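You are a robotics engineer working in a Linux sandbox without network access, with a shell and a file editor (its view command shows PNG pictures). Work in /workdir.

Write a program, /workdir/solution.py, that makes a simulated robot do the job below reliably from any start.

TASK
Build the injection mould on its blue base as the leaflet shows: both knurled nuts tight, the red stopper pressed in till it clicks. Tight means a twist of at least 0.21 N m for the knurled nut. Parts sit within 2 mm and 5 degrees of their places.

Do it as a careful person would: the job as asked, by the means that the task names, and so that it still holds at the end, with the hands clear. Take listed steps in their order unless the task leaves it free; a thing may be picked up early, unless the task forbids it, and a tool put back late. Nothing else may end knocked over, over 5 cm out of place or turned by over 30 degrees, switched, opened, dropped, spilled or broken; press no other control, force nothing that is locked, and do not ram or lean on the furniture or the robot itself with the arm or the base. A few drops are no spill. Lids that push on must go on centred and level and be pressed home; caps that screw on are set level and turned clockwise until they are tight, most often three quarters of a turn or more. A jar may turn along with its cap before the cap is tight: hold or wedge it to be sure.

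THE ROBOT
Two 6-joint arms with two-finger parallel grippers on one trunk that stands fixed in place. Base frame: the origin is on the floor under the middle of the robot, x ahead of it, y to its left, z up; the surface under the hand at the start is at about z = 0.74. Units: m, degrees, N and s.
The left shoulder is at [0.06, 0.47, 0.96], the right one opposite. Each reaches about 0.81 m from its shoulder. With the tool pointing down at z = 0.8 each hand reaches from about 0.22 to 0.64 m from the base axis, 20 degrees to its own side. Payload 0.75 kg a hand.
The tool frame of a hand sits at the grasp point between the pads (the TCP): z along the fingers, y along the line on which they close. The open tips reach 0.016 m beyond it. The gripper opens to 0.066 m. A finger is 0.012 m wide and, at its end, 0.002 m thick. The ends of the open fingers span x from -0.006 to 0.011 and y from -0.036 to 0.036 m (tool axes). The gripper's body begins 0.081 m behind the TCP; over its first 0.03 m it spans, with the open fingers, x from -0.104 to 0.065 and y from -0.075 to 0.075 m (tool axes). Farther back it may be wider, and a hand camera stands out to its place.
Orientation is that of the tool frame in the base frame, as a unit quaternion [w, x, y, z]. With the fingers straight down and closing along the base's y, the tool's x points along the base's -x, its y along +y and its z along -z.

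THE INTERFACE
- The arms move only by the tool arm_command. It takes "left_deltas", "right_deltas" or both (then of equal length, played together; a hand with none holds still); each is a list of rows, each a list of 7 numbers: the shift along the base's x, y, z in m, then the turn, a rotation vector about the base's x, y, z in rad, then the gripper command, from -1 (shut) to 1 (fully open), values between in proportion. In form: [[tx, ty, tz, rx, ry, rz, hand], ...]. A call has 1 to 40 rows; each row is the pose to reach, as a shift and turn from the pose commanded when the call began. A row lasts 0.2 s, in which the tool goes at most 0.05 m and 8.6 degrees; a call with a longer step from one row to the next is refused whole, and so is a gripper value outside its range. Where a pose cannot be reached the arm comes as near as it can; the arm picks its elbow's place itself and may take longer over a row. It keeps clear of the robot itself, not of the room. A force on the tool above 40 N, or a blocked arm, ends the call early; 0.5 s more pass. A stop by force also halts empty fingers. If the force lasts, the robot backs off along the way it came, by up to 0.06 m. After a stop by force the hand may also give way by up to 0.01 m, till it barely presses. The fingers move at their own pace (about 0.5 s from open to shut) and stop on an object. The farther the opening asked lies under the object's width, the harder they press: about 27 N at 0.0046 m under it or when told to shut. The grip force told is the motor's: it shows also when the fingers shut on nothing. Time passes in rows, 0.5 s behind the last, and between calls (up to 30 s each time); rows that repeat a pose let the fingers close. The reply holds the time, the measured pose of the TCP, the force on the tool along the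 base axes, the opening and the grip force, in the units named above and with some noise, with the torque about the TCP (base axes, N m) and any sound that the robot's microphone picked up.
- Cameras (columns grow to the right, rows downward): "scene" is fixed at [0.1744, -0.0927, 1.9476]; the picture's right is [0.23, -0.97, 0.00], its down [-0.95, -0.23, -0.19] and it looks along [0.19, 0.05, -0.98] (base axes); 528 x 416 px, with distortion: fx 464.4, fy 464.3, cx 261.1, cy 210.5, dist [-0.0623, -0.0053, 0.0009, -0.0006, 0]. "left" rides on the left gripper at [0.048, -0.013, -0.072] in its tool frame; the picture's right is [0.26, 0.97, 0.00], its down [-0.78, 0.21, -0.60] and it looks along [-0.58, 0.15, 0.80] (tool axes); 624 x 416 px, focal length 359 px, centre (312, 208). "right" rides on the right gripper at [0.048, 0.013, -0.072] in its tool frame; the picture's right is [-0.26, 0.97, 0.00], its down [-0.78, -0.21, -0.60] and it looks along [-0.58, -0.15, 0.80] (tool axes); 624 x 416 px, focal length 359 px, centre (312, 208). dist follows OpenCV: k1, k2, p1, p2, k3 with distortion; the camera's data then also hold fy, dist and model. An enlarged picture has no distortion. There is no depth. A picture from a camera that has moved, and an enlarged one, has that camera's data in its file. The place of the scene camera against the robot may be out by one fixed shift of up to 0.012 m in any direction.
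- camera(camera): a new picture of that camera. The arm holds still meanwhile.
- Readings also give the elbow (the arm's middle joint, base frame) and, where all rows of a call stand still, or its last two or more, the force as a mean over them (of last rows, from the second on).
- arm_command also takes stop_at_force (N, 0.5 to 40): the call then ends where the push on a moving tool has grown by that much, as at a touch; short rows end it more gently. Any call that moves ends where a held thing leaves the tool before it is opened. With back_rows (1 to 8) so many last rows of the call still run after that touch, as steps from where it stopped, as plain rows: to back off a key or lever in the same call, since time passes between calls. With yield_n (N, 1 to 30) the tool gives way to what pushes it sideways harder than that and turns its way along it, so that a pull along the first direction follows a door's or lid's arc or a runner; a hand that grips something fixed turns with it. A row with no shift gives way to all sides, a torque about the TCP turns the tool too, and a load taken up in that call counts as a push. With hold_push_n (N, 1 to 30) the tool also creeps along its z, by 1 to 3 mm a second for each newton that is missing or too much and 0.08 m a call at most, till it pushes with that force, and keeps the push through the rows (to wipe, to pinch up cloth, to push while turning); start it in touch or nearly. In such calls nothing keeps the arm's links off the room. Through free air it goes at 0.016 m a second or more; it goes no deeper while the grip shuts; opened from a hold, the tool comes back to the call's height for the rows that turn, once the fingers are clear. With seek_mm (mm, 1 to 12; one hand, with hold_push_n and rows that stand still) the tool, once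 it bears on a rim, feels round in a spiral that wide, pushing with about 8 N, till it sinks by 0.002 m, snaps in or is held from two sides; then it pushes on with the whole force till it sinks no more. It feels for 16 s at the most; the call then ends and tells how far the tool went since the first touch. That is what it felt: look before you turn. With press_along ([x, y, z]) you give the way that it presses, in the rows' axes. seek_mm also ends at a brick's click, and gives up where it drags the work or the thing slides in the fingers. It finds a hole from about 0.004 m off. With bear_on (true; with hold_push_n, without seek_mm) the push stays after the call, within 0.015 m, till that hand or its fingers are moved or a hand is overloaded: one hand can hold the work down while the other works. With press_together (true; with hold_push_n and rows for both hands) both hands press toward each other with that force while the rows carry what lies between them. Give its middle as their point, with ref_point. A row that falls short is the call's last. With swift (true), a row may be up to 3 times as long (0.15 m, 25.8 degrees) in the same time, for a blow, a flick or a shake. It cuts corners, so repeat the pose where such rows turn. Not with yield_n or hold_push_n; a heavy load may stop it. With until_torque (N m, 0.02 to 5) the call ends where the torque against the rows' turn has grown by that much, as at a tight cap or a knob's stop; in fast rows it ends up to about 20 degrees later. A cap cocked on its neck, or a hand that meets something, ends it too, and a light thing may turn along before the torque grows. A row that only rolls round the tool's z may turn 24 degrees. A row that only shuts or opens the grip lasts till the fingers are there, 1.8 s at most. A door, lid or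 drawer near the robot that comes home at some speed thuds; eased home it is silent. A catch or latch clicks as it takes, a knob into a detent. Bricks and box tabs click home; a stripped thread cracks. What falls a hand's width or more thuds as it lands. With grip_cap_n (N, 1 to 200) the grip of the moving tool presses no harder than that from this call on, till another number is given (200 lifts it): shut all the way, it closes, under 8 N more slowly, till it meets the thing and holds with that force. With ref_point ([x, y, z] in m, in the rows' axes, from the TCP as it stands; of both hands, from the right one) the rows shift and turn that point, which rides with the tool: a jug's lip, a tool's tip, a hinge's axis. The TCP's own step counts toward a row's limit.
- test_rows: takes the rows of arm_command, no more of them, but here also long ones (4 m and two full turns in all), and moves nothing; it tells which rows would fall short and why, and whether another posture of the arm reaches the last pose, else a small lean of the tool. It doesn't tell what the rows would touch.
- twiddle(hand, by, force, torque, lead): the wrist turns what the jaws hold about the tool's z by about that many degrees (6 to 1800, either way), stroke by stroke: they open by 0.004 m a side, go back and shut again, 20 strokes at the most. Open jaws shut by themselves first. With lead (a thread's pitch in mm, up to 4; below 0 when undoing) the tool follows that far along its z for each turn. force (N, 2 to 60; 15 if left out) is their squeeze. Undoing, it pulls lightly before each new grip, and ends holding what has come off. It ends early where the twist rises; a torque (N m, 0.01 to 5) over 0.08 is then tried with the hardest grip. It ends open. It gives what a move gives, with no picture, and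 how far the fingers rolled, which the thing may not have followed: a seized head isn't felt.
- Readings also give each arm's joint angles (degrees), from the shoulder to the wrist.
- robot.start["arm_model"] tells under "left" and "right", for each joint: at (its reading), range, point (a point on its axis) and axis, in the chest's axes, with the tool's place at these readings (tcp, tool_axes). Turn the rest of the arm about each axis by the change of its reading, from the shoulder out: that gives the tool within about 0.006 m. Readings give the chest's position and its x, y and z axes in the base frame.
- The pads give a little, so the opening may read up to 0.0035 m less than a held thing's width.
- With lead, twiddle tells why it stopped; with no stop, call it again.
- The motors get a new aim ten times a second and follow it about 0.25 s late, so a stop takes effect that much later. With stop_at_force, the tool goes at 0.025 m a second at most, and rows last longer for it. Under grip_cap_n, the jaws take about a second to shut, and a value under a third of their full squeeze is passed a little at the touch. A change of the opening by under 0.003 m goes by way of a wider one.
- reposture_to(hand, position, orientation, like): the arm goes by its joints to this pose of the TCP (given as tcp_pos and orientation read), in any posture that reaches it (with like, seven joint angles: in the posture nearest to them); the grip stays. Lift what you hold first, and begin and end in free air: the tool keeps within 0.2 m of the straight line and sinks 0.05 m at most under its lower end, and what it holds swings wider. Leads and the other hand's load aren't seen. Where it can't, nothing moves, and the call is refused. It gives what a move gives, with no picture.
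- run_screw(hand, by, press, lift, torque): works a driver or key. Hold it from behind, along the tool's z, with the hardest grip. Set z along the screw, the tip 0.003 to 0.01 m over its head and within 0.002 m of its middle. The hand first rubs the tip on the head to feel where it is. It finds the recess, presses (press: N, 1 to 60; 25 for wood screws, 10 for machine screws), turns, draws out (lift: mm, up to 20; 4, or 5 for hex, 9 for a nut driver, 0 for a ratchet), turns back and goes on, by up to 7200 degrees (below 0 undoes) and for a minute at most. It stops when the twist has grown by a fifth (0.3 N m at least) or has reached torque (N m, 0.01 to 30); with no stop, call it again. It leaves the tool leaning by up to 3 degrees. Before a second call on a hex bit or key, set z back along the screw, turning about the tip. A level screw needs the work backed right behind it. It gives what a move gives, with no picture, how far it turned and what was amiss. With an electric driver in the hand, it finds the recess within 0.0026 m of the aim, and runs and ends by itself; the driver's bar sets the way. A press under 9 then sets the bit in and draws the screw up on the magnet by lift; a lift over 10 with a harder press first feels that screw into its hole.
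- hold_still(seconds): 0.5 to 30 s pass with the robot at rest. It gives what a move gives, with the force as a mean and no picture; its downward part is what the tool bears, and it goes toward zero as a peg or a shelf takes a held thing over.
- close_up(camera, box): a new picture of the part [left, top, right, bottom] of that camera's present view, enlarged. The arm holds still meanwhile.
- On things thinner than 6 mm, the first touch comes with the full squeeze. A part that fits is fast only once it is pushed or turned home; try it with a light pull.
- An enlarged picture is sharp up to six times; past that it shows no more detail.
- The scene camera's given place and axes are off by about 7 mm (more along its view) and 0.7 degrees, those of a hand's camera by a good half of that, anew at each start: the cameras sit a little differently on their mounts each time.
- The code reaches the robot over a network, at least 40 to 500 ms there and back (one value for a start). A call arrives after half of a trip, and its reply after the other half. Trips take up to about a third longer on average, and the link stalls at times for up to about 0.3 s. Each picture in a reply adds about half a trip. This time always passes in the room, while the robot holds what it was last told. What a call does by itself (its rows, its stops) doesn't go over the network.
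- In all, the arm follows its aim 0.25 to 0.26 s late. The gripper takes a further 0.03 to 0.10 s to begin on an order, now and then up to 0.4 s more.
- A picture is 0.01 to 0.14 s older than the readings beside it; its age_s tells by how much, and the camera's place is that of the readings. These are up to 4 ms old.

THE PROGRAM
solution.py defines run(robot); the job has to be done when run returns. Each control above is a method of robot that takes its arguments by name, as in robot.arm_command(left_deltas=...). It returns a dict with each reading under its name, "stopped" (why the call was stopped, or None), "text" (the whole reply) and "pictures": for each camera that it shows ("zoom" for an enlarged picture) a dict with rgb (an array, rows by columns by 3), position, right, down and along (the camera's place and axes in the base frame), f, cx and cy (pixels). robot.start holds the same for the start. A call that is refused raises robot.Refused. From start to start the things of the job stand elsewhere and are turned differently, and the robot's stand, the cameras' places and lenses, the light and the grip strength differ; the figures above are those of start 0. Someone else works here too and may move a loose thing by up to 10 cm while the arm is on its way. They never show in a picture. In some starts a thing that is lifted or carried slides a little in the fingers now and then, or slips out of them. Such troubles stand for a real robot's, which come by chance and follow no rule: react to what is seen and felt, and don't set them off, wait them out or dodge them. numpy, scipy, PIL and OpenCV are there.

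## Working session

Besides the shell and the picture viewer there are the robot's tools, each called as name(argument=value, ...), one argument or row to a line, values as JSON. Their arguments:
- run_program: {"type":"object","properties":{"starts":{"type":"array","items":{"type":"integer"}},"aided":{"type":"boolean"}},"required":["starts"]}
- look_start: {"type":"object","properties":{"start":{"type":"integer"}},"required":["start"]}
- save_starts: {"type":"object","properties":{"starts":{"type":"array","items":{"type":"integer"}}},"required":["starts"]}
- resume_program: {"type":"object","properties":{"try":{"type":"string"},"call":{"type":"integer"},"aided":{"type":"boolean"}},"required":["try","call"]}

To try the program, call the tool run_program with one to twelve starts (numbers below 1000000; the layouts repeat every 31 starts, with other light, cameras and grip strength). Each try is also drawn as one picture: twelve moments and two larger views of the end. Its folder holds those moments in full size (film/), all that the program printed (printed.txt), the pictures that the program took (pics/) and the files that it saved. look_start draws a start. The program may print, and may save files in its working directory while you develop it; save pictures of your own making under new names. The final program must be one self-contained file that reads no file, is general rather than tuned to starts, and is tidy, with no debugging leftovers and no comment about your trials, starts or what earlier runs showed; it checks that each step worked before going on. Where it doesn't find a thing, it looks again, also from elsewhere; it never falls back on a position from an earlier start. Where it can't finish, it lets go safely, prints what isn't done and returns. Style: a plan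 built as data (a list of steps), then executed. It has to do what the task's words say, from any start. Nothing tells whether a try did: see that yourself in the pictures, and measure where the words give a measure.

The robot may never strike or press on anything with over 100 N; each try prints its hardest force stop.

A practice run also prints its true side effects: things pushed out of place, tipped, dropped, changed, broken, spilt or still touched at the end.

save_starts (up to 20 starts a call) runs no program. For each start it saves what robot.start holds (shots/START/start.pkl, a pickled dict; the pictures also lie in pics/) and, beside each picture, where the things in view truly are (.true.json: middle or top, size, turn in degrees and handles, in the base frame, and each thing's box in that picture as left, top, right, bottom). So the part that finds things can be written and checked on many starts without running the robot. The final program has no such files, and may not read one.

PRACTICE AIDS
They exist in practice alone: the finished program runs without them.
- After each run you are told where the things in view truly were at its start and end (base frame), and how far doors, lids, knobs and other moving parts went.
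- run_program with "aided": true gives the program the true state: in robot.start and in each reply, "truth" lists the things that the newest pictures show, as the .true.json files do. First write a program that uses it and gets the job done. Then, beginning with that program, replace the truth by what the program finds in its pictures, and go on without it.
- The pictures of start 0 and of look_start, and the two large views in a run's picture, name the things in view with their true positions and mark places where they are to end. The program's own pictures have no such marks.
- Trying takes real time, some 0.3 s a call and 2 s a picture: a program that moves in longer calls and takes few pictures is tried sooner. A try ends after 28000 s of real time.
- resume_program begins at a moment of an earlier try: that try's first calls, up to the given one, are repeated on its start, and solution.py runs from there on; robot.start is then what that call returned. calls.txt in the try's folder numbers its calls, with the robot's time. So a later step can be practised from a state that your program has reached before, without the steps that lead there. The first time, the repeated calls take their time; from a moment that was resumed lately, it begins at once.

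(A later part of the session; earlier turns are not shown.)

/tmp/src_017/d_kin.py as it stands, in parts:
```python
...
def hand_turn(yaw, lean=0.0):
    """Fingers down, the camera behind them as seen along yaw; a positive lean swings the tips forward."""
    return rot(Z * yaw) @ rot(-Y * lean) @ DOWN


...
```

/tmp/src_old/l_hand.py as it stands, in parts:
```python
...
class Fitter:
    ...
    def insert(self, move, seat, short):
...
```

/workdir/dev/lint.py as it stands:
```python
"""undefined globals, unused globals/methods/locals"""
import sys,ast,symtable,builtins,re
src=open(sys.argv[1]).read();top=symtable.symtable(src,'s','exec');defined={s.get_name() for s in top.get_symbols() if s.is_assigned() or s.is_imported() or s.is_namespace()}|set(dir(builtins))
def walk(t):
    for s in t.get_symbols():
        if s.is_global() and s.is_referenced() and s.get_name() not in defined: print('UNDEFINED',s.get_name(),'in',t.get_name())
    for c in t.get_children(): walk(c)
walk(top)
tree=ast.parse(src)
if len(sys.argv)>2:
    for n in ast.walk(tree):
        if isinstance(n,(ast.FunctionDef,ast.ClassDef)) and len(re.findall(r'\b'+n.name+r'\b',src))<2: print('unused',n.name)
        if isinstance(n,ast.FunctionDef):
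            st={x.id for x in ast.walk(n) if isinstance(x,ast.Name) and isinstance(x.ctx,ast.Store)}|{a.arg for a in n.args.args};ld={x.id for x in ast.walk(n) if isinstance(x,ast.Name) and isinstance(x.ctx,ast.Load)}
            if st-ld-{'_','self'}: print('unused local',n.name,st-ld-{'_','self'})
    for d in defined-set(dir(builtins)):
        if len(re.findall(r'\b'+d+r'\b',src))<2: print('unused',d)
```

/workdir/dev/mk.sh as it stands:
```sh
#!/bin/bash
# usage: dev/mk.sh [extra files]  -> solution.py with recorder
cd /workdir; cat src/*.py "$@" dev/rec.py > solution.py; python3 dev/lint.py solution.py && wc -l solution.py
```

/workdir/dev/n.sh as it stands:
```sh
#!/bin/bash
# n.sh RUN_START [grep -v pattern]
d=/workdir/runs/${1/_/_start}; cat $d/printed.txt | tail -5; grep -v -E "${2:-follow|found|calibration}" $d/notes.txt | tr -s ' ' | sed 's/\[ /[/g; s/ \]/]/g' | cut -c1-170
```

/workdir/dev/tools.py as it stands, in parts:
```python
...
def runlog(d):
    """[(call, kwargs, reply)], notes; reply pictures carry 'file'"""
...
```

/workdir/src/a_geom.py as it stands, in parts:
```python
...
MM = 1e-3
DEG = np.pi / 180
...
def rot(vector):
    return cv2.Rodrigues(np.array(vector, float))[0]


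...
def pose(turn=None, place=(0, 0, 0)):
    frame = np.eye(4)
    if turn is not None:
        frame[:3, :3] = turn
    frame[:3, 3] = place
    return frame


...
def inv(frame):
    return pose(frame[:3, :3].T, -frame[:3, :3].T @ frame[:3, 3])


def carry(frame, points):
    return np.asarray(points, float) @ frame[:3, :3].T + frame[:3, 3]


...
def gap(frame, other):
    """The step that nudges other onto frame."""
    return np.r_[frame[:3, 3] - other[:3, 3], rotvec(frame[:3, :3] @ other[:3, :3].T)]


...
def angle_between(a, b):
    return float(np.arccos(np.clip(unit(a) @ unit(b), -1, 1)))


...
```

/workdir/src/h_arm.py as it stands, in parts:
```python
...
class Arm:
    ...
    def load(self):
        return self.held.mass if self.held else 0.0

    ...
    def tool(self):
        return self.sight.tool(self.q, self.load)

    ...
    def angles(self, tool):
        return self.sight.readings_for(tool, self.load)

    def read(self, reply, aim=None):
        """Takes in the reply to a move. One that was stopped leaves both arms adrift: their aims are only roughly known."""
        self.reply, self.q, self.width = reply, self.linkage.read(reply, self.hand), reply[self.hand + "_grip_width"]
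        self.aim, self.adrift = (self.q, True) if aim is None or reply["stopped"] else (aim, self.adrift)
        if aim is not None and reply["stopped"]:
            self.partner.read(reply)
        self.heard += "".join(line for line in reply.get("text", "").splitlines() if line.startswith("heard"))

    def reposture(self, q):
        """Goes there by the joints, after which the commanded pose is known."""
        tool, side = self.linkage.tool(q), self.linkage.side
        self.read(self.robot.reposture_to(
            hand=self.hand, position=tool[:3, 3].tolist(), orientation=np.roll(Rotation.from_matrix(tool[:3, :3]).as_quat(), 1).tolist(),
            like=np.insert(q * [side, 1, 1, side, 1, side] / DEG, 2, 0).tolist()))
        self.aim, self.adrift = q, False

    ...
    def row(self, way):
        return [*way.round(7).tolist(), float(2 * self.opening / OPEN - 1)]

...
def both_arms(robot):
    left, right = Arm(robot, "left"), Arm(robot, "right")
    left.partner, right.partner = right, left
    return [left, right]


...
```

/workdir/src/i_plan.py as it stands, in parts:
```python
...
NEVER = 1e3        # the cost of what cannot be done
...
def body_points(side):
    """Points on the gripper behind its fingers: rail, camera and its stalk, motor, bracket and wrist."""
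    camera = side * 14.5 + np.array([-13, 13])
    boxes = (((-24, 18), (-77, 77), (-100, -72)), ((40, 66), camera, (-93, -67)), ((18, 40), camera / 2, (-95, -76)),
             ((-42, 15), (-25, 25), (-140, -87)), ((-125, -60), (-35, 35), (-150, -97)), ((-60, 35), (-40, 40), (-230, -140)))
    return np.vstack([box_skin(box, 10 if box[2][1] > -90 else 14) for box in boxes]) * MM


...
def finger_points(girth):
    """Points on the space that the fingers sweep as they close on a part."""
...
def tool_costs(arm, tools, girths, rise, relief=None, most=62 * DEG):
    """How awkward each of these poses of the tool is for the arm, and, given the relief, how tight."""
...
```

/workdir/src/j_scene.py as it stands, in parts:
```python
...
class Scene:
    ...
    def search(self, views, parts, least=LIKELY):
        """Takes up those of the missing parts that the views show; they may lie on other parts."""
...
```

View /workdir/runs/022_start21/film/09_1381s.png

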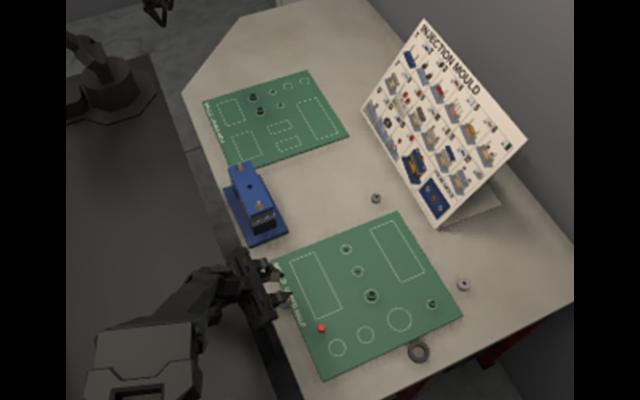

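```bash
cd /workdir; dev/n.sh 022_1 'follow|roll|vantage|calib' | awk '/stand the first ejector pin on its head 1/{p=1} p' | cut -c1-150 | head -150
```

```text
 359.1 c166 p47 STEP stand the first ejector pin on its head 1
 366.9 c168 p48 confirm ejector pin 0.43 [-0.29 -0.66 0.01 -0.09 0.02 0.]
 369.0 c169 p48 settled 1.00 [-0.15 0.15 0.17 -0.25 -0.1 0.2]
 372.6 c171 p48 gripped ejector pin 4.80 of 6.00 21.80
 382.1 c175 p48 TROUBLE Trouble('the ejector pin slipped out of the fingers')
 392.7 c181 p50 found ejector pin [398.56 113. 744.93] tilt 92 0.36
 403.5 c183 p51 found ejector pin [288.97 -38.7 761.21] tilt 92 0.42
 403.5 c183 p51 STEP stand the first ejector pin on its head 2
 420.8 c186 p52 confirm ejector pin 0.26 [-5.08 0.29 -0.06 0.25 0.05 -1.23]
 423.0 c187 p52 settled 1.00 [-0.74 -1.5 -0.67 -0.17 -0.12 0.15]
 425.9 c189 p52 gripped ejector pin 0.00 of 6.00 17.60
 427.0 c190 p52 TROUBLE Trouble('the fingers missed the ejector pin')
 439.4 c196 p54 found ejector pin [304.26 -84.87 744.51] tilt 92 0.33
 452.6 c198 p55 STEP stand the first ejector pin on its head 3
 469.6 c201 p56 confirm ejector pin 0.39 [0.02 -0.87 0.04 -0.03 0.02 -0.]
 471.7 c202 p56 settled 1.00 [-0.43 0.13 -0.08 -0.22 0.08 0.14]
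 475.2 c204 p56 gripped ejector pin 4.80 of 6.00 22.00
 485.4 c208 p56 TROUBLE Trouble('the ejector pin slipped out of the fingers')
 496.0 c214 p58 found ejector pin [397.25 114.45 753.04] tilt 92 0.60
 496.0 c214 p58 STEP stand the first ejector pin on its head 4
 510.6 c216 p59 confirm ejector pin 0.49 [-0.17 -0.86 -0.36 -0.66 1.62 0.36]
 512.7 c217 p59 settled 1.00 [-0.11 -0.12 0.11 0. -0.04 -0.13]
 515.8 c219 p59 gripped ejector pin 4.60 of 6.00 22.40
 522.1 c221 p60 grip ejector pin 0.53 [-0.06 -0.37 0.22 0.02 -0.67 -0.24]
 529.5 c226 p61 confirm ejector pin 0.50 [-3.29 -1.08 -0.31 2.64 -0.09 -1.87]
 529.5 c226 p61 STEP stand the first ejector pin on its head 5
 533.7 c228 p62 confirm ejector pin 0.53 [2.63 0.98 -0.54 -0.84 -0.01 -1.37]
 535.9 c229 p62 settled 1.00 [0.89 0.6 0.13 0.01 -0.19 -0.02]
 540.4 c232 p62 gripped ejector pin 4.60 of 6.00 22.10
 547.9 c234 p63 grip ejector pin 0.54 [-2.12 -0.06 -0.13 -0.17 0.29 -0.28]
 547.9 c235 p64 mould 0.56 25.85 [0.79 -1.07 0.16 -0.04 -0.06 0.47]
 556.2 c237 p64 gauge [-6.85 2.93 86.76]
 604.9 c252 p64 settled 1.60 [0.37 1.96 62.7 0.25 -0.06 -0.23]
 612.8 c253 p64 sunk [0.71 1.8 84.44]
 661.4 c268 p64 settled 1.60 [-0.79 1.31 63. -0.03 0.31 -0.72]
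 669.4 c269 p64 sunk [0.76 2.49 84.39]
 718.1 c284 p64 settled 1.60 [0.25 1.8 63.29 -0.04 0.03 -0.38]
 726.1 c285 p64 sunk [0.49 2.99 83.78]
 728.0 c287 p65 grip ejector pin 0.55 [0.43 -0.06 -0.12 0.05 -0.41 0.09]
 728.0 c288 p66 mould 0.58 8.21 [-0.27 0.79 -0.06 0.03 0.01 -0.05]
 740.3 c290 p66 gauge [-7.47 2.18 87.77]
 789.1 c305 p66 settled 1.60 [0.88 1.24 64.43 0.28 -0.09 -0.27]
 797.2 c306 p66 sunk [0.66 2.77 85.73]
 842.7 c320 p66 settled 1.55 [0.01 0.91 65.26 0.04 0.16 -0.53]
 850.9 c321 p66 sunk [0.57 2.38 87.05]
 899.7 c336 p66 settled 1.60 [0.27 1.44 65.55 0.01 0.11 -0.2]
 908.0 c337 p66 sunk [1.68 1.41 86.55]
 909.9 c339 p67 grip ejector pin 0.56 [0.54 -0.05 -0.04 0.07 -0.21 0.12]
 909.9 c340 p68 mould 0.70 9.61 [-0.31 0.3 -0.02 0.01 0.01 -0.04]
 922.2 c342 p68 gauge [-7.42 1.85 89.74]
 971.0 c357 p68 settled 1.60 [2.01 1.79 65.56 0.06 -0.09 0.09]
 979.3 c358 p68 sunk [1.37 1.4 87.69]
1015.0 c369 p68 settled 1.42 [-0.21 0.81 66.02 -0.03 0.17 -0.66]
1023.3 c370 p68 sunk [0.32 0.68 88.19]
1039.4 c375 p68 settled 1.14 [-0.32 0.55 66.6 -0.01 0.14 -0.61]
1047.7 c376 p68 sunk [2.22 2.09 88.07]
1049.6 c378 p69 grip ejector pin 0.54 [-0.96 -0.4 -0.89 0.53 -4.03 0.9]
1049.6 c379 p70 mould 0.72 11.66 [-0.34 -0.07 0.01 -0. 0.01 -0.03]
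1061.3 c381 p70 gauge [-6.41 2.73 100.51]
1115.0 c396 p70 settled 1.60 [0.85 2.18 76.23 0.2 -0.03 -0.06]
1124.8 c398 p70 sunk [-1.07 1.78 99.67]
1179.6 c413 p70 settled 1.60 [0.8 1.63 77.6 0.18 -0.11 -0.31]
1189.6 c415 p70 sunk [1.58 1.23 98.27]
1244.0 c430 p70 settled 1.60 [0.72 2.5 76.06 0.48 0.15 0.1]
1253.7 c432 p70 sunk [1.45 3.08 100.36]
1255.6 c434 p71 grip ejector pin 0.57 [0.87 -0.12 -0.11 0.11 -0.41 0.23]
1255.6 c435 p72 mould 0.65 9.52 [-0.15 0.41 -0.03 0. 0.01 -0.02]
1270.2 c438 p72 gauge [-6.19 2.39 102.24]
1325.3 c453 p72 settled 1.60 [1.59 1.63 78.79 0.17 -0.31 -0.01]
1335.2 c455 p72 sunk [-0.19 0.25 101.91]
1337.3 c456 p72 TROUBLE Trouble('the pin does not go into its recess')
1345.7 c459 p73 grip ejector pin 0.45 [1.87 0.18 -0.08 -0.4 3.35 -0.73]
1359.7 c464 p74 confirm ejector pin 0.00 [0. 0. 0. 0. 0. 0.]
1359.7 c464 p74 TROUBLE Trouble('the ejector pin is not where it was')
1372.8 c470 p77 STEP stand the first ejector pin on its head 6
1448.3 c510 p95 found ejector pin [503.75 328.95 753.88] tilt 92 0.57
1448.3 c510 p95 found ejector pin [473.1 132.77 753.12] tilt 92 0.48
1463.0 c512 p96 confirm ejector pin 0.44 [-1.01 -3.55 -0.31 0.02 -1.96 -0.79]
1463.0 c512 p96 TROUBLE Trouble('the ejector pin has moved')
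1465.2 c513 p96 STEP stand the first ejector pin on its head 7
1477.3 c515 p97 confirm ejector pin 0.14 [9.51 -3.66 0.07 0.08 0.52 2.16]
1477.3 c515 p97 TROUBLE Trouble('the ejector pin is not where it was')
1495.2 c521 p100 found ejector pin [317.08 -106.15 770.82] tilt 4 0.48
1495.2 c521 p100 STEP stand the first ejector pin on its head 8
1511.1 c524 p101 confirm ejector pin 0.04 [-0.29 2.45 -0.03 -1.73 -0.03 0.11]
1511.1 c524 p101 TROUBLE Trouble('the ejector pin is not where it was')
1522.0 c530 p103 found ejector pin [363.58 -83.72 744.32] tilt 92 0.32
1536.0 c533 p104 STEP stand the first ejector pin on its head 9
1552.7 c536 p105 confirm ejector pin 0.58 [1.81 -0.99 -0.26 -1.07 1.54 -0.22]
1587.2 c550 p105 settled 1.60 [-18.04 -38.05 -16.47 0.46 -0.03 -0.5]
1590.9 c552 p105 gripped ejector pin 0.00 of 6.00 17.10
1592.0 c553 p105 TROUBLE Trouble('the fingers missed the ejector pin')
1613.1 c561 p108 found ejector pin [353.89 34.37 799.46] tilt 20 0.38
1613.1 c561 p108 STEP stand the first ejector pin on its head 10
1623.8 c563 p109 confirm ejector pin 0.19 [4.98 1.48 0.06 -0.01 -4.11 -2.28]
1658.5 c577 p109 settled 1.60 [-18.67 -32. -21.53 -0.05 -0.78 0.79]
1662.1 c579 p109 gripped ejector pin 0.00 of 6.00 17.40
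1663.1 c580 p109 TROUBLE Trouble('the fingers missed the ejector pin')
1675.5 c586 p111 found ejector pin [375.99 -145.87 749.5] tilt 92 0.34
1683.2 c588 p112 found ejector pin [345.73 -59.9 773.83] tilt 132 0.35
1683.2 c588 p112 STEP stand the first ejector pin on its head 11
1683.2 c588 p112 drag 0 1000.00
1683.2 c588 p112 TROUBLE Trouble('the ejector pin cannot be grasped where it lies')
1709.5 c594 p114 found ejector pin [359.8 -87.26 741.74] tilt 92 0.39
1720.4 c596 p115 STEP stand the first ejector pin on its head 12
1799.4 c635 p133 TROUBLE Trouble('the ejector pin was not found')
1799.4 c635 p133 STEP stand the first ejector pin on its head 13
1880.5 c673 p151 TROUBLE Trouble('the ejector pin was not found')
1880.5 c673 p151 STEP stand the first ejector pin on its head 14
1960.2 c711 p169 TROUBLE Trouble('the ejector pin was not found')
1960.2 c711 p169 END
1960.2 c711 p169 real 3070 s cpu 213 s
```

```bash
cd /workdir; cat dev/rec.py; cat dev/x9.py | head -40; cat > dev/x10.py <<'E'


def run(robot):
    import pickle
    arms = both_arms(robot)
    for arm in arms[::-1]:
        arm.reposture(arm.linkage.angles(arm.rest))
    rng, out = np.random.default_rng(int(robot.start["left_tcp_pos"][0] * 1e4)), []
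    while len(out) < 150:
        arm = arms[rng.integers(2)]
        place = np.array([rng.uniform(0.2, 0.4), -arm.linkage.side * rng.uniform(-0.1, 0.55), 1.0])
        turn = hand_turn(rng.uniform(-70, 70) * DEG, rng.uniform(0, 65) * DEG) @ rot(Z * rng.uniform(-np.pi, np.pi))
        tools = np.array([pose(turn, place - Z * 0.007 * k) for k in range(39)])
        if (tool_costs(arm, tools[[0, 20, 38]], 0, 0, None, 66 * DEG) >= NEVER).any():
            continue
        rows = [arm.row(gap(t, arm.linkage.tool(arm.aim))) for t in tools]
        try:
            text = robot.test_rows(**{arm.hand + "_deltas": rows})["text"]
        except robot.Refused as e:
            text = "refused " + str(e)
        out.append((arm.hand, tools[0], text))
    pickle.dump(out, open("probe.pkl", "wb"))
    print(robot.start["chest position"])
E
dev/mk.sh dev/x10.py
```

```text
import pickle as _pickle, time as _time, traceback as _tb
class _Rec:
    def __init__(s,robot):
        s._r=robot;s.start=robot.start;s.Refused=robot.Refused;s.log=[('start',{},s._strip(robot.start))];s.t=0
    def _strip(s,r):
        r={k:v for k,v in r.items()}
        r['pictures']={c:{k:v for k,v in p.items() if k!='rgb'} for c,p in r.get('pictures',{}).items()};return r
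    def __getattr__(s,n):
        def f(**kw):
            try: r=getattr(s._r,n)(**kw)
            except s._r.Refused as e:
                s.log.append((n,kw,str(e)));raise
            s.log.append((n,kw,s._strip(r)));s.t=r.get('time_s',s.t)
            if r.get('pictures'): _S['pics']+=1
            if r.get('truth'): _S['truth']=r['truth']
            return r
        return f
_S={'pics':0,'notes':[],'lines':[]}
def note(*a,**kw):
    txt=' '.join(np.array2string(x,precision=2,suppress_small=True,max_line_width=300) if isinstance(x,np.ndarray) else '%.2f'%x if isinstance(x,float) else str(x) for x in a)
    r=_S.get('rec')
    _S['lines'].append('%6.1f c%d p%d %s'%(r.t,len(r.log)-1,_S['pics'],txt) if r else txt)
    if _S.get('echo'): print(_S['lines'][-1])
    if kw: _S['notes'].append((len(r.log)-1 if r else 0,_S['pics'],txt,kw))
_run=run
def run(robot):
    r=_S['rec']=_Rec(robot);t=_time.time();c=_time.process_time()
    try: _run(r)
    except Exception: print(_tb.format_exc()[-900:]);note(_tb.format_exc())
    finally:
        note('real %.0f s cpu %.0f s'%(_time.time()-t,_time.process_time()-c))
        _pickle.dump((r.log,_S['notes']),open('log.pkl','wb'));open('notes.txt','w').write('\n'.join(_S['lines'])+'\n')
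def _dump(f):
    s=f.scene;P=lambda L:[(p.kind.name,p.frame,p.fresh) for p in L]
    if s is None: return None
    T=_S.get('truth') or [];b=[t for t in T if t['name']=='mould base']
    if len(s.fitted)>_S.get('n',0):
        for t in T:
            if b and t['name']==list(s.fitted)[-1].kind.name and norm(np.subtract(t['centre'],b[0]['centre'])[:2])<.1: note('  TRUE',t['name'],(np.subtract(t['centre'],b[0]['centre'])@s.standing()[:3,:3])[:2]/MM,(np.array(t['foot_top_z'])-.74)/MM,t['tilt'],t['yaw']-b[0]['yaw'])
    _S['n']=len(s.fitted)
    return _pickle.dumps(dict(arms=[(a.linkage.errors,a.sight.mount,a.sight.backdrop[0],a.adrift,a.opening,a.aim,a.q,a.width) for a in f.arms],bench=(s.bench.frame,s.bench.trays.hulls,s.bench.trays.rods,s.bench.pins),leaflet=s.fixtures[1][1],base=s.base,placed=s.placed,fitted=[(k.kind.name,k.x) for k in s.fitted],loose=P(s.loose),missing=P(s.missing)))
def _seats(): return [s.act.keywords['seat'] for s in PLAN if hasattr(s.act,'keywords')]


_full=run
_line_up=Fitter.line_up
_drops=[]
def _dropping(f,job):
    if job.seat.kind in _drops:
        _drops.remove(job.seat.kind);arm=job.arm
        path=way_to(arm,job.at(job.seat.gates[0]+22)@inv(arm.grip),f.scene.relief());arm.follow(path[:int(len(path)*(.3+.2*len(_drops)))]);arm.set_jaws(arm.girth+.02);arm.set_jaws(0)
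    return _line_up(f,job)
Fitter.line_up=_dropping
_sd=Fitter.screw_down
_undo=[]
def _measuring(f,arm,middle):
    r=_sd(f,arm,middle)
    if _undo:
        _undo.pop();note('UNDO')
        arm.set_jaws(.038);arm.roll(0);arm.settle(pose(hand_turn(heading(-arm.tool[:3, 0])), middle) @ shift(-TIP * [1, 0, 0.75]), MM);arm.set_jaws(0)
        a0=arm.q[5]
        for a in [1,2,3,4,5,7,10,14,18,24,30]: arm.roll(a0-a*DEG)
        r=_sd(f,arm,middle)
    return r
Fitter.screw_down=_measuring
def run(robot):
    if _layout(robot)==1: _drops.extend([PIN,PIN]);_undo.append(1)
    _full(robot)
2306 solution.py
```

run_program(
  starts=[21,1],
  aided=true,
)

```text
start 21: the program ran to its end; ended at 51 s after 152 calls; force stops 0; side effects: none; picture: runs/023_start21/film.png
truly, at the start (base frame, m): mould base middle [0.461, 0.006, 0.803], turned -87.0 degrees; ejector plate middle [0.303, 0.18, 0.753], turned 16.0 degrees; retainer plate middle [0.335, 0.37, 0.752], turned -90.0 degrees; core plate middle [0.545, 0.25, 0.756], turned -90.0 degrees; cavity plate middle [0.34, -0.2, 0.758], turned -90.0 degrees; top plate middle [0.545, -0.2, 0.754], turned -90.0 degrees; spacer block middle [0.467, 0.168, 0.769], turned -39.0 degrees; ejector pin middle [0.41, 0.395, 0.779], turned -90.0 degrees; return spring middle [0.673, 0.373, 0.751], turned -92.0 degrees; core insert middle [0.649, 0.466, 0.749], turned -129.0 degrees; guide bush middle [0.559, -0.328, 0.763], turned 7.0 degrees; spacer block middle [0.366, 0.475, 0.761], turned -101.0 degrees; ejector pin middle [0.41, 0.335, 0.779], turned -90.0 degrees; return spring middle [0.33, 0.111, 0.751], turned -164.0 degrees; core insert middle [0.623, 0.374, 0.75], turned 98.0 degrees;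 guide bush middle [0.619, -0.273, 0.755], turned -83.0 degrees
truly, at the end (base frame, m): mould base middle [0.461, 0.006, 0.803], turned -87.0 degrees; ejector plate middle [0.303, 0.18, 0.753], turned 16.0 degrees; retainer plate middle [0.335, 0.37, 0.752], turned -90.0 degrees; core plate middle [0.545, 0.25, 0.756], turned -90.0 degrees; cavity plate middle [0.34, -0.2, 0.758], turned -90.0 degrees; top plate middle [0.545, -0.2, 0.754], turned -90.0 degrees; spacer block middle [0.467, 0.168, 0.769], turned -39.0 degrees; ejector pin middle [0.41, 0.395, 0.779], turned -90.0 degrees; return spring middle [0.673, 0.373, 0.751], turned -92.0 degrees; core insert middle [0.649, 0.466, 0.749], turned -129.0 degrees; guide bush middle [0.559, -0.328, 0.763], turned 7.0 degrees; spacer block middle [0.366, 0.475, 0.761], turned -101.0 degrees; ejector pin middle [0.41, 0.335, 0.779], turned -90.0 degrees; return spring middle [0.33, 0.111, 0.751], turned -164.0 degrees; core insert middle [0.623, 0.374, 0.75], turned 98.0 degrees; guide bush middle [0.619, -0.273, 0.755], turned -83.0 degrees
[-0.0002, 0.0002, 0.9601]

start 1: the program ran to its end; ended at 28 s after 152 calls; force stops 0; side effects: none; picture: runs/023_start1/film.png
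truly, at the start (base frame, m): mould base middle [0.518, -0.015, 0.803], turned -84.0 degrees; ejector plate middle [0.336, 0.093, 0.751], turned -84.0 degrees; retainer plate middle [0.445, 0.457, 0.744], turned 44.0 degrees; core plate middle [0.595, 0.2, 0.756], turned -90.0 degrees; cavity plate middle [0.39, -0.25, 0.758], turned -90.0 degrees; top plate middle [0.566, -0.325, 0.754], turned 80.0 degrees; spacer block middle [0.4, 0.08, 0.766], turned 169.0 degrees; ejector pin middle [0.46, 0.345, 0.779], turned -90.0 degrees; return spring middle [0.659, 0.311, 0.751], turned -143.0 degrees; core insert middle [0.544, 0.3, 0.757], turned 39.0 degrees; guide bush middle [0.648, -0.252, 0.763], turned -25.0 degrees; spacer block middle [0.345, -0.026, 0.761], turned -103.0 degrees; ejector pin middle [0.46, 0.285, 0.779], turned -90.0 degrees; return spring middle [0.575, 0.106, 0.759], turned -56.0 degrees; core insert middle [0.71, 0.313, 0.749], turned 22.0 degrees; guide bush middle [0.679, -0.436, 0.755], turned 78.0 degrees
truly, at the end (base frame, m): mould base middle [0.518, -0.015, 0.803], turned -84.0 degrees; ejector plate middle [0.336, 0.093, 0.751], turned -84.0 degrees; retainer plate middle [0.445, 0.457, 0.744], turned 44.0 degrees; core plate middle [0.595, 0.2, 0.756], turned -90.0 degrees; cavity plate middle [0.39, -0.25, 0.758], turned -90.0 degrees; top plate middle [0.566, -0.325, 0.754], turned 80.0 degrees; spacer block middle [0.4, 0.08, 0.766], turned 169.0 degrees; ejector pin middle [0.46, 0.345, 0.779], turned -90.0 degrees; return spring middle [0.659, 0.311, 0.751], turned -143.0 degrees; core insert middle [0.544, 0.3, 0.757], turned 39.0 degrees; guide bush middle [0.648, -0.252, 0.763], turned -25.0 degrees; spacer block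 middle [0.345, -0.026, 0.761], turned -103.0 degrees; ejector pin middle [0.46, 0.285, 0.779], turned -90.0 degrees; return spring middle [0.575, 0.106, 0.759], turned -56.0 degrees; core insert middle [0.71, 0.313, 0.749], turned 22.0 degrees; guide bush middle [0.679, -0.436, 0.755], turned 78.0 degrees
[0.0, 0.0001, 0.96]
```

```bash
cd /workdir; cat > /tmp/a.py <<'E'
import pickle,re
from collections import Counter
D=[d for s in (1,21) for d in pickle.load(open(f'runs/023_start{s}/probe.pkl','rb'))]
C=Counter(re.sub(r'[\d.]+(, \d+)*','#',d[2])[:330] for d in D)
for k,v in C.most_common(6): print(v,k)
print([d[2] for d in D if 'body' in d[2]][:2])
E
python3 /tmp/a.py
```

```text
167 every row is in reach
26 left hand would fall short: row # (row #: the arm would meet the robot's body; short by # m and # degrees; no clear posture reaches the last pose from here)
19 right hand would fall short: row # (row #: the arm would meet the robot's body; short by # m and # degrees; no clear posture reaches the last pose from here)
15 left hand would fall short: row # (row #: the arm would meet the robot's body; short by # m and # degrees; no clear posture reaches the last pose from here; it does with the tool turned by [-##, -#] degrees about the base axes)
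13 right hand would fall short: row # (row #: the arm would meet the robot's body; short by # m and # degrees; no clear posture reaches the last pose from here; it does with the tool turned by [-##, -#] degrees about the base axes)
12 left hand would fall short: row # (row #: the arm would meet the robot's body; short by # m and # degrees; no clear posture reaches the last pose from here; it does with the tool turned by [-###] degrees about the base axes)
["left hand would fall short: row 24, 25, 26, 27, 28, 29, 30, 31, 32, 33, 34, 35, 36, 37, 38, 39 (row 24: the arm would meet the robot's body; short by 0.008 m and 0.0 degrees; no clear posture reaches the last pose from here)", "left hand would fall short: row 27, 28, 29, 30, 31, 32, 33, 34, 35, 36, 37, 38, 39 (row 27: the arm would meet the robot's body; short by 0.003 m and 0.0 degrees; no clear posture reaches the last pose from here)"]
```

```bash
cd /workdir; cat > /tmp/a.py <<'E'
import sys,pickle,re;sys.path.insert(0,'dev')
from tools import *
load()
D=[d for s in (1,21) for d in pickle.load(open(f'runs/023_start{s}/probe.pkl','rb'))]
R=[]
for hand,T,t in D:
    m=re.search(r"\(row (\d+): the arm would meet the robot's body; short by ([\d.]+)",t)
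    if m:
        k,sh=int(m[1]),float(m[2])
        if k==1: continue
        drop=.007*(k-1)-min(sh,.007)
    elif t.startswith('every'): drop=None
    else: print(t[:150]);continue
    P=carry(T,np.vstack([body_points(1 if hand=='right' else -1),finger_points(.056)]))
    R.append((P,drop,T))
print(len(R),sum(r[1] is not None for r in R))
for x0 in (.17,.18,.19,.2,.21,.22,.23):
    zs=np.array([(P[P[:,0]<x0,2].min(initial=9)-d) for P,d,T in R if d is not None]);fr=np.array([(P[P[:,0]<x0,2].min(initial=9)-.266) for P,d,T in R if d is None])
    print(x0,np.percentile(zs,[0,10,50,90,97,100]).round(3),np.percentile(fr,[0,3,10]).round(3))
E
python3 /tmp/a.py
```

```text
right hand would fall short: row 1, 2, 3, 4, 5, 6, 7, 8, 9, 10, 11, 12, 13, 14, 15, 16, 17, 18, 19, 20, 21, 22, 23, 24, 25, 26, 27, 28, 29, 30, 31, 32
left hand would fall short: row 1, 2, 3, 4, 5, 6, 7, 8, 9, 10, 11, 12, 13, 14, 15, 16, 17, 18, 19, 20, 21, 22, 23, 24, 25, 26, 27, 28, 29, 30, 31, 32,
right hand would fall short: row 1, 2, 3, 4, 5, 6, 7, 8, 9, 10, 11, 12, 13, 14, 15, 16, 17, 18, 19, 20, 21, 22, 23, 24, 25, 26, 27, 28, 29, 30, 31, 32
left hand would fall short: row 1, 2, 3, 4, 5, 6, 7, 8, 9, 10, 11, 12, 13, 14, 15, 16, 17, 18, 19, 20, 21, 22, 23, 24, 25, 26, 27, 28, 29, 30, 31, 32,
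left hand would fall short: row 27, 28, 29, 30, 31, 32, 33, 34, 35, 36, 37, 38, 39 (row 27: joint 6 at its end (1 is at the shoulder); short by 0.007 
left hand would fall short: row 1, 2, 3, 4, 5, 6, 7, 8, 9, 10, 11, 12, 13, 14, 15, 16, 17, 18, 19, 20, 21, 22, 23, 24, 25, 26, 27, 28, 29, 30, 31, 32,
right hand would fall short: row 1, 2, 3, 4, 5, 6, 7, 8, 9, 10, 11, 12, 13, 14, 15, 16, 17, 18, 19, 20, 21, 22, 23, 24, 25, 26, 27, 28, 29, 30, 31, 32
left hand would fall short: row 1, 2, 3, 4, 5, 6, 7, 8, 9, 10, 11, 12, 13, 14, 15, 16, 17, 18, 19, 20, 21, 22, 23, 24, 25, 26, 27, 28, 29, 30, 31, 32,
right hand would fall short: row 1, 2, 3, 4, 5, 6, 7, 8, 9, 10, 11, 12, 13, 14, 15, 16, 17, 18, 19, 20, 21, 22, 23, 24, 25, 26, 27, 28, 29, 30, 31, 32
right hand would fall short: row 1, 2, 3, 4, 5, 6, 7, 8, 9, 10, 11, 12, 13, 14, 15, 16, 17, 18, 19, 20, 21, 22, 23, 24, 25, 26, 27, 28, 29, 30, 31, 32
left hand would fall short: row 1, 2, 3, 4, 5, 6, 7, 8, 9, 10, 11, 12, 13, 14, 15, 16, 17, 18, 19, 20, 21, 22, 23, 24, 25, 26, 27, 28, 29, 30, 31, 32,
right hand would fall short: row 1, 2, 3, 4, 5, 6, 7, 8, 9, 10, 11, 12, 13, 14, 15, 16, 17, 18, 19, 20, 21, 22, 23, 24, 25, 26, 27, 28, 29, 30, 31, 32
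right hand would fall short: row 1, 2, 3, 4, 5, 6, 7, 8, 9, 10, 11, 12, 13, 14, 15, 16, 17, 18, 19, 20, 21, 22, 23, 24, 25, 26, 27, 28, 29, 30, 31, 32
left hand would fall short: row 1, 2, 3, 4, 5, 6, 7, 8, 9, 10, 11, 12, 13, 14, 15, 16, 17, 18, 19, 20, 21, 22, 23, 24, 25, 26, 27, 28, 29, 30, 31, 32,
left hand would fall short: row 1, 2, 3, 4, 5, 6, 7, 8, 9, 10, 11, 12, 13, 14, 15, 16, 17, 18, 19, 20, 21, 22, 23, 24, 25, 26, 27, 28, 29, 30, 31, 32,
right hand would fall short: row 1, 2, 3, 4, 5, 6, 7, 8, 9, 10, 11, 12, 13, 14, 15, 16, 17, 18, 19, 20, 21, 22, 23, 24, 25, 26, 27, 28, 29, 30, 31, 32
right hand would fall short: row 35, 36, 37, 38, 39 (row 35: joint 6 at its end (1 is at the shoulder); short by 0.009 m and 0.0 degrees; another post
left hand would fall short: row 14, 15, 16, 17, 18, 19, 20, 21, 22, 23, 24, 25, 26, 27, 28, 29, 30, 31, 32, 33, 34, 35, 36, 37, 38, 39 (row 14: joint 
left hand would fall short: row 1, 2, 3, 4, 5, 6, 7, 8, 9, 10, 11, 12, 13, 14, 15, 16, 17, 18, 19, 20, 21, 22, 23, 24, 25, 26, 27, 28, 29, 30, 31, 32,
left hand would fall short: row 1, 2, 3, 4, 5, 6, 7, 8, 9, 10, 11, 12, 13, 14, 15, 16, 17, 18, 19, 20, 21, 22, 23, 24, 25, 26, 27, 28, 29, 30, 31, 32,
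right hand would fall short: row 1, 2, 3, 4, 5, 6, 7, 8, 9, 10, 11, 12, 13, 14, 15, 16, 17, 18, 19, 20, 21, 22, 23, 24, 25, 26, 27, 28, 29, 30, 31, 32
right hand would fall short: row 1, 2, 3, 4, 5, 6, 7, 8, 9, 10, 11, 12, 13, 14, 15, 16, 17, 18, 19, 20, 21, 22, 23, 24, 25, 26, 27, 28, 29, 30, 31, 32
right hand would fall short: row 1, 2, 3, 4, 5, 6, 7, 8, 9, 10, 11, 12, 13, 14, 15, 16, 17, 18, 19, 20, 21, 22, 23, 24, 25, 26, 27, 28, 29, 30, 31, 32
right hand would fall short: row 1, 2, 3, 4, 5, 6, 7, 8, 9, 10, 11, 12, 13, 14, 15, 16, 17, 18, 19, 20, 21, 22, 23, 24, 25, 26, 27, 28, 29, 30, 31, 32
left hand would fall short: row 1, 2, 3, 4, 5, 6, 7, 8, 9, 10, 11, 12, 13, 14, 15, 16, 17, 18, 19, 20, 21, 22, 23, 24, 25, 26, 27, 28, 29, 30, 31, 32,
right hand would fall short: row 1, 2, 3, 4, 5, 6, 7, 8, 9, 10, 11, 12, 13, 14, 15, 16, 17, 18, 19, 20, 21, 22, 23, 24, 25, 26, 27, 28, 29, 30, 31, 32
right hand would fall short: row 1, 2, 3, 4, 5, 6, 7, 8, 9, 10, 11, 12, 13, 14, 15, 16, 17, 18, 19, 20, 21, 22, 23, 24, 25, 26, 27, 28, 29, 30, 31, 32
left hand would fall short: row 1, 2, 3, 4, 5, 6, 7, 8, 9, 10, 11, 12, 13, 14, 15, 16, 17, 18, 19, 20, 21, 22, 23, 24, 25, 26, 27, 28, 29, 30, 31, 32,
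left hand would fall short: row 1, 2, 3, 4, 5, 6, 7, 8, 9, 10, 11, 12, 13, 14, 15, 16, 17, 18, 19, 20, 21, 22, 23, 24, 25, 26, 27, 28, 29, 30, 31, 32,
271 104
0.17 [0.795 0.819 0.839 0.852 0.885 0.923] [0.697 0.782 0.871]
0.18 [0.79  0.815 0.831 0.837 0.863 0.923] [0.685 0.776 0.815]
0.19 [0.782 0.806 0.822 0.837 0.862 0.923] [0.68  0.758 0.787]
0.2 [0.77  0.793 0.816 0.837 0.862 0.923] [0.671 0.735 0.767]
0.21 [0.721 0.78  0.812 0.837 0.862 0.923] [0.669 0.714 0.757]
0.22 [0.716 0.77  0.808 0.837 0.862 0.923] [0.666 0.706 0.744]
0.23 [0.71  0.762 0.804 0.837 0.862 0.923] [0.664 0.695 0.732]
```

```bash
cd /workdir; sed -i 's/else: print(t\[:150\]);continue/else: continue/; /^for x0/,$d' /tmp/a.py; cat >> /tmp/a.py <<'E'
x0=.178
def info(P,d,T):
    i=np.where(P[:,0]<x0,P[:,2],9).argmin();return ((P[i]-[0,0,d])/MM).round(),(carry(inv(T),P[i])/MM).round(),'tcp',((T[:3,3]-[0,0,d])/MM).round(),round(angle_between(T[:3,2],-Z)/DEG)
for P,d,T in R:
    if d is not None:
        z=P[P[:,0]<x0,2].min(initial=9)-d
        if z>.842 or z<.81: print('hit',*info(P,d,T))
    elif P[P[:,0]<x0,2].min(initial=9)-.266<.82: print('free',*info(P,.266,T))
E
python3 /tmp/a.py | sort
```

```text
271 104
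free [ 173. -206.  691.] [-125.   35. -137.] tcp [ 313. -325.  734.] 65
free [ 174. -149.  790.] [ -60.   40. -191.] tcp [ 306. -294.  734.] 53
free [ 175. -281.  818.] [-125.   35.  -97.] tcp [ 309. -316.  734.] 8
free [ 177. -194.  784.] [-125.   23.  -97.] tcp [ 324. -232.  734.] 30
free [ 177. -440.  780.] [  18.   77. -100.] tcp [ 289. -482.  734.] 40
free [ 177. -541.  736.] [-125.  -35. -110.] tcp [ 342. -498.  734.] 53
free [ 178. -341.  814.] [ 18. -77. -81.] tcp [ 250. -306.  734.] 10
free [169. -49. 790.] [-125.   35.  -97.] tcp [ 281. -152.  734.] 17
free [174.  29. 809.] [  35.  -40. -166.] tcp [323. -20. 734.] 47
free [174. 608. 727.] [-125.   35. -137.] tcp [349. 538. 734.] 56
free [176. -27. 819.] [-125.   35. -150.] tcp [ 298. -159.  734.] 28
free [177.  15. 735.] [-125.  -35.  -97.] tcp [294. 127. 734.] 36
free [177.  23. 801.] [-125.   35. -124.] tcp [300. -88. 734.] 24
free [177.  75. 776.] [ -60.  -40. -217.] tcp [348. 221. 734.] 63
free [177. 136. 794.] [-125.  -35. -124.] tcp [346. 127. 734.] 25
free [177. 460. 813.] [ 18.  77. -91.] tcp [267. 470. 734.] 17
free [178.   9. 820.] [-125.   35. -150.] tcp [355. -14. 734.] 26
free [178.  19. 802.] [ 66.  27. -76.] tcp [254.   2. 734.] 7
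free [178. -39. 771.] [ -60.   40. -217.] tcp [387.  44. 734.] 62
hit [ 173. -154.  809.] [-125.   35.  -97.] tcp [ 290. -256.  853.] 54
hit [ 176. -130.  804.] [-125.   35. -110.] tcp [ 246. -268.  874.] 65
hit [ 177. -454.  863.] [-3. 35. 16.] tcp [ 208. -461.  885.] 16
hit [107. 566. 909.] [-125.  -35.  -97.] tcp [225. 478. 976.] 61
hit [116. 322. 845.] [-125.  -35.  -97.] tcp [252. 374. 916.] 65
hit [136. 280. 853.] [-125.  -35.  -97.] tcp [220. 417. 872.] 44
hit [152. 577. 923.] [-125.   35.  -97.] tcp [227. 450. 989.] 62
hit [175.   6. 790.] [ -60.   40. -191.] tcp [ 333. -123.  773.] 65
hit [176. 449. 891.] [-5. 38. 10.] tcp [208. 450. 914.] 38
hit [176. 462. 860.] [-24.  77. -72.] tcp [273. 416. 864.] 63
```

```bash
cd /workdir; cat dev/pintest.py; cat > /tmp/a.py <<'E'
import sys;sys.path.insert(0,'dev')
from tools import *
load()
log,notes=runlog('022_start1');last=None
for c,(n,kw,r) in enumerate(log):
    if isinstance(r,str) or not r.get('pictures'): continue
    p=[(t['centre'],t['yaw'],t['tilt']) for t in r.get('truth',[]) if t['name']=='ejector pin']
    if p and c>170 and p!=last: print(c,p);last=p
E
python3 /tmp/a.py | head -30; python3 dev/v.py 022_1 49 50 51 52 54 105 96 97 74
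```

```text
import sys;sys.path.insert(0,'dev')
from tools import *
load();K={k.name:k for k in KINDS}
def scene_at(run,call):
    log,notes=runlog(run);S=pickle.loads([n for n in notes if n[3].get('state') and n[0]<=call][-1][3]['state'])
    frame,hulls,rods,pins=S['bench'];s=Scene(Bench(frame,Shape(hulls,rods),pins),S['leaflet'])
    s.base,s.placed=S['base'],S['placed']
    seats=[x.act.keywords['seat'] for x in PLAN if hasattr(x.act,'keywords')]
    s.fitted=[k for n,x,*_ in S['fitted'] for k in seats if (k.kind.name,k.x)==(n,x)]
    s.loose,s.missing=([Part(K[n],*r) for n,*r in S[k]] for k in('loose','missing'))
    return s
CASES=[('016_start3',114,[32,33],1),('016_start3',114,[32,33,34],1),('016_start3',114,[38,39],1),('016_start3',114,[38,39,40],1),('016_start3',114,range(41,59),2),('017_start1',281,[78,79],1),('017_start1',281,[78,79,80],1),('017_start1',388,range(103,121),1)]
def case(k):
    run,call,pics,n=CASES[k];V=replay(run)[0];s=scene_at(run,call)
    s.loose=[p for p in s.loose if p.kind is not PIN];s.missing=[Part(PIN,None) for _ in range(n)];s.decoys=[]
    if run=='017_start1': s.fitted=[k for k in s.fitted if k.kind is not PIN]+[[x.act.keywords['seat'] for x in PLAN if hasattr(x.act,'keywords') and x.act.keywords['seat'].kind is PIN][call<300]]
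    return s,[anchored(V[p](),s.bench) for p in pics]
if __name__=='__main__':
    ims=[]
    if sys.argv[1]=='m':
        for k in (1,3,6):
            s,views=case(k)
            for v in views:
                im=v.rgb.copy();im[painted(v,PIN)>0]=(255,0,255);ims.append(cv2.addWeighted(im,.5,v.rgb,.5,0))
    else:
        for k in map(int,sys.argv[1:]):
            s,views=case(k);t=time.time();print('case',k);n=len(s.loose);s.search(views,list(s.missing));print(' %.1f s'%(time.time()-t))
            for p in s.loose[n:]:
                v=clearest(views,[v.free for v in views],p.frame[:3,3],.03)[0]
                ims.append(cv2.getRectSubPix(draw(v,[(PIN.shape,p.frame)],3),(400,300),tuple(v.pixels(p.frame[:3,3])*3)))
    show(ims,3,.8 if sys.argv[1]=='m' else 1)
179 [([0.46, 0.345, 0.779], -90.0, 0), ([0.401, 0.109, 0.752], -67.0, 94)]
194 [([0.46, 0.345, 0.779], -90.0, 0), ([0.401, 0.108, 0.752], -68.0, 94)]
212 [([0.511, 0.322, 0.753], -54.0, 93), ([0.401, 0.108, 0.752], -68.0, 94)]
221 [([0.511, 0.322, 0.753], -54.0, 93), ([0.41, 0.26, 0.781], -179.0, 95)]
226 [([0.511, 0.322, 0.753], -54.0, 93), ([0.407, 0.26, 0.753], -176.0, 93)]
234 [([0.512, 0.322, 0.753], -53.0, 93), ([0.34, -0.008, 0.857], 13.0, 1)]
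287 [([0.512, 0.322, 0.753], -53.0, 93), ([0.342, -0.009, 0.92], 15.0, 2)]
288 [([0.512, 0.322, 0.753], -53.0, 93), ([0.342, -0.009, 0.921], 15.0, 2)]
339 [([0.512, 0.322, 0.753], -53.0, 93), ([0.341, -0.008, 0.923], 16.0, 2)]
340 [([0.512, 0.322, 0.753], -53.0, 93), ([0.342, -0.008, 0.923], 16.0, 2)]
378 [([0.512, 0.322, 0.753], -53.0, 93), ([0.344, -0.008, 0.93], 17.0, 1)]
434 [([0.512, 0.322, 0.753], -53.0, 93), ([0.343, -0.007, 0.95], 17.0, 4)]
459 [([0.512, 0.322, 0.753], -53.0, 93), ([0.47, 0.126, 0.858], -94.0, 88)]
464 [([0.512, 0.322, 0.753], -53.0, 93), ([0.476, 0.125, 0.753], -86.0, 93)]
557 [([0.513, 0.317, 0.753], -61.0, 93), ([0.478, 0.117, 0.753], -88.0, 93)]
```

View /tmp/m.png

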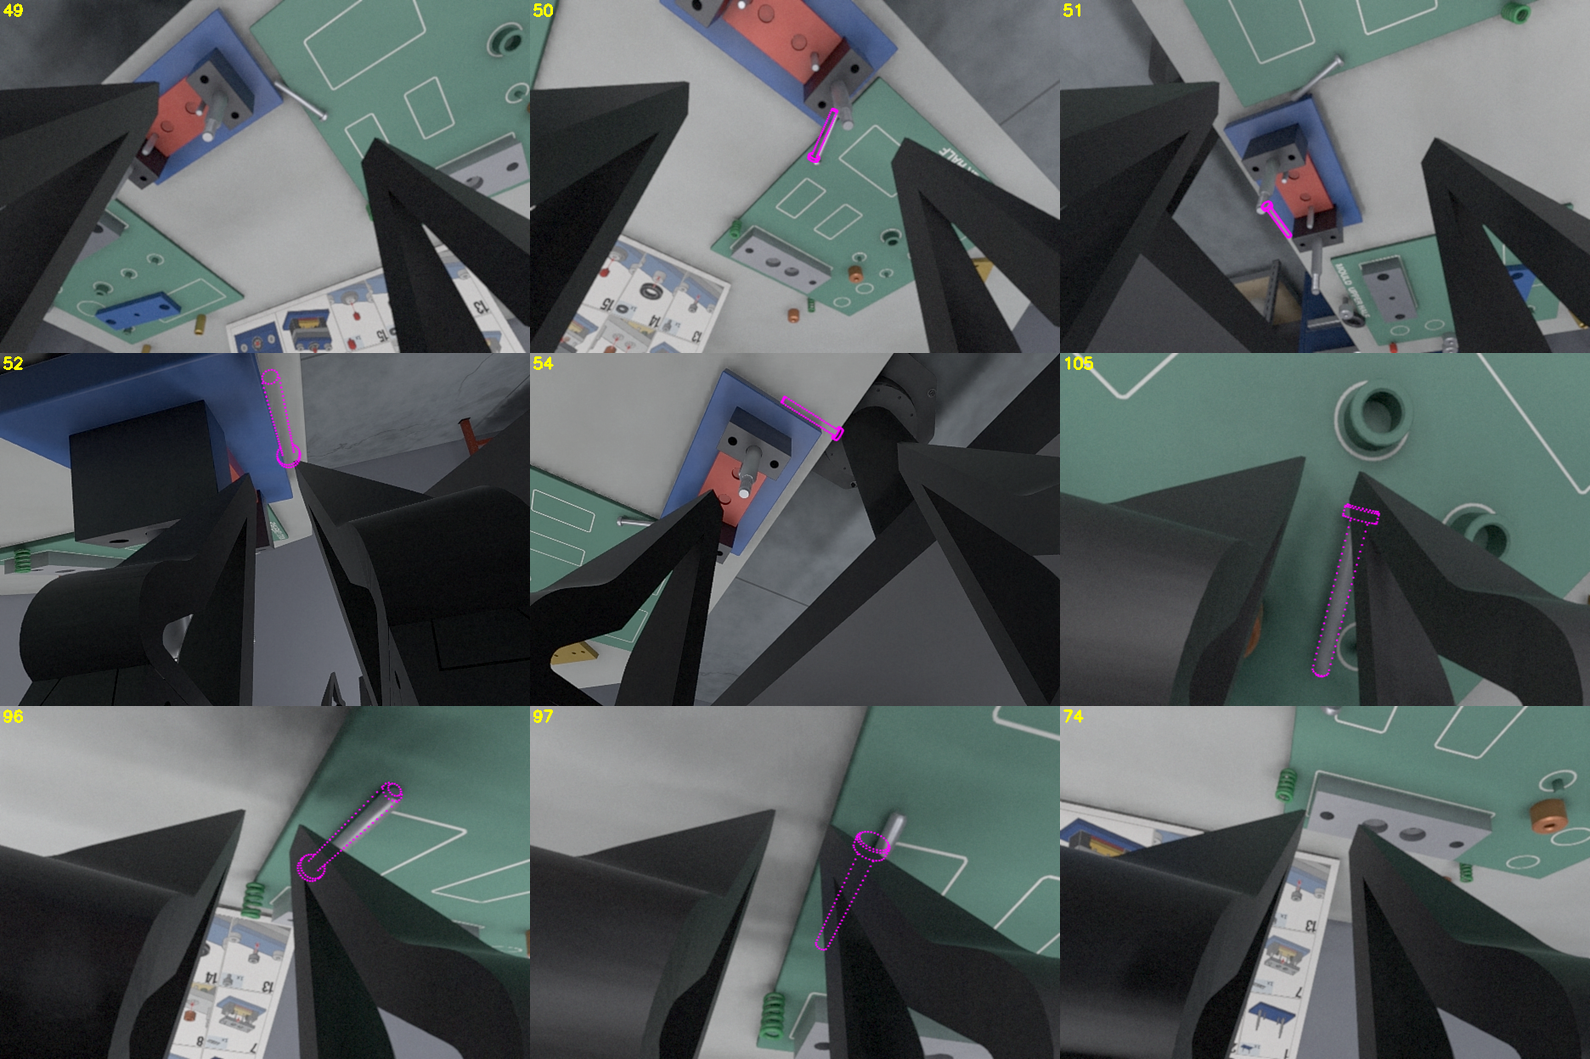

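```bash
cd /workdir; export OMP_NUM_THREADS=1; cat dev/tools.py | sed -n '1,200p' | cut -c1-220 | grep -n -A22 'def replay'; sed -n '/^def anchored/,/^def /p' src/f_calib.py; python3 - <<'E'
import re
s=open('dev/pintest.py').read()
s=s.replace("('017_start1',388,range(103,121),1)]","('017_start1',388,range(103,121),1)]+[('022_start1',166,p,n) for p,n in (([49,50],1),([49,50,51],1),([53,54,55],1),([57,58],1),([75,76,77],1),([98,99,100],1),([106,107,108],1),(range(116,134),2))]")
open('dev/pintest.py','w').write(s)
E
python3 dev/pintest.py 8 9 10 11 12 13 14 15
```

```text
149:def replay(run):
150-    """dict pic number -> view (from readings), log, notes"""
151-    g=sys.modules['__main__'].__dict__;log,notes=runlog(run);st=pickle.loads([kw['state'] for c,p,t,kw in notes if kw.get('state')][0])
152-    s0=st.get('start') or log[0][2];S={h:g['Sight'](s0,h) for h in('left','right')};tr=g['Shape'](*st['bench'][1:3])
153-    for h,a in zip(S,st['arms']): S[h].linkage.errors,S[h].mount,S[h].backdrop=a[0],a[1],(a[2],tr)
154-    V={};last=log[0][2]
155-    for k,(c,kw,r) in enumerate(log[1:],1):
156-        if isinstance(r,str): continue
157-        if 'time_s' in r: last=r
158-        for p in r['pictures'].values():
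159-            h=kw['camera'];V[len(V)+1]=lambda p=p,h=h,last=last,load=0:S[h].view(g['Shot'](rgb(p),S[h].linkage.read(last,h),last[h+'_grip_width']),load)
160-    return V,log,notes
def anchored(view, bench):
    """The view, its camera set right by what it shows of the trays."""
    around = shift(view.eye)
    found = fit(Shape().join(bench.trays, inv(around)), around, [view], stiffness(1, 1, 1, 0.2, 0.2, 0.2), reaches=(8, 4, 3))
    if found.score > 0.45 and found.support > 30:
        view.frame = around @ inv(found.frame) @ view.frame
    return view


def table_colour(views, bench):
case 8
 5.0 s
case 9
found ejector pin [287.56 -37.96 761.32] tilt 92 0.38
 5.8 s
case 10
 6.6 s
case 11
found ejector pin [396.76 115.03 753.2 ] tilt 92 0.58
 1.6 s
case 12
 3.6 s
case 13
found ejector pin [470.29 133.51 753.22] tilt 92 0.43
 5.2 s
case 14
found ejector pin [505.35 324.02 754.71] tilt 92 0.42
 5.0 s
case 15
found ejector pin [476.6  123.66 750.33] tilt 92 0.53
found ejector pin [506.   324.12 754.88] tilt 92 0.44
 11.4 s
```

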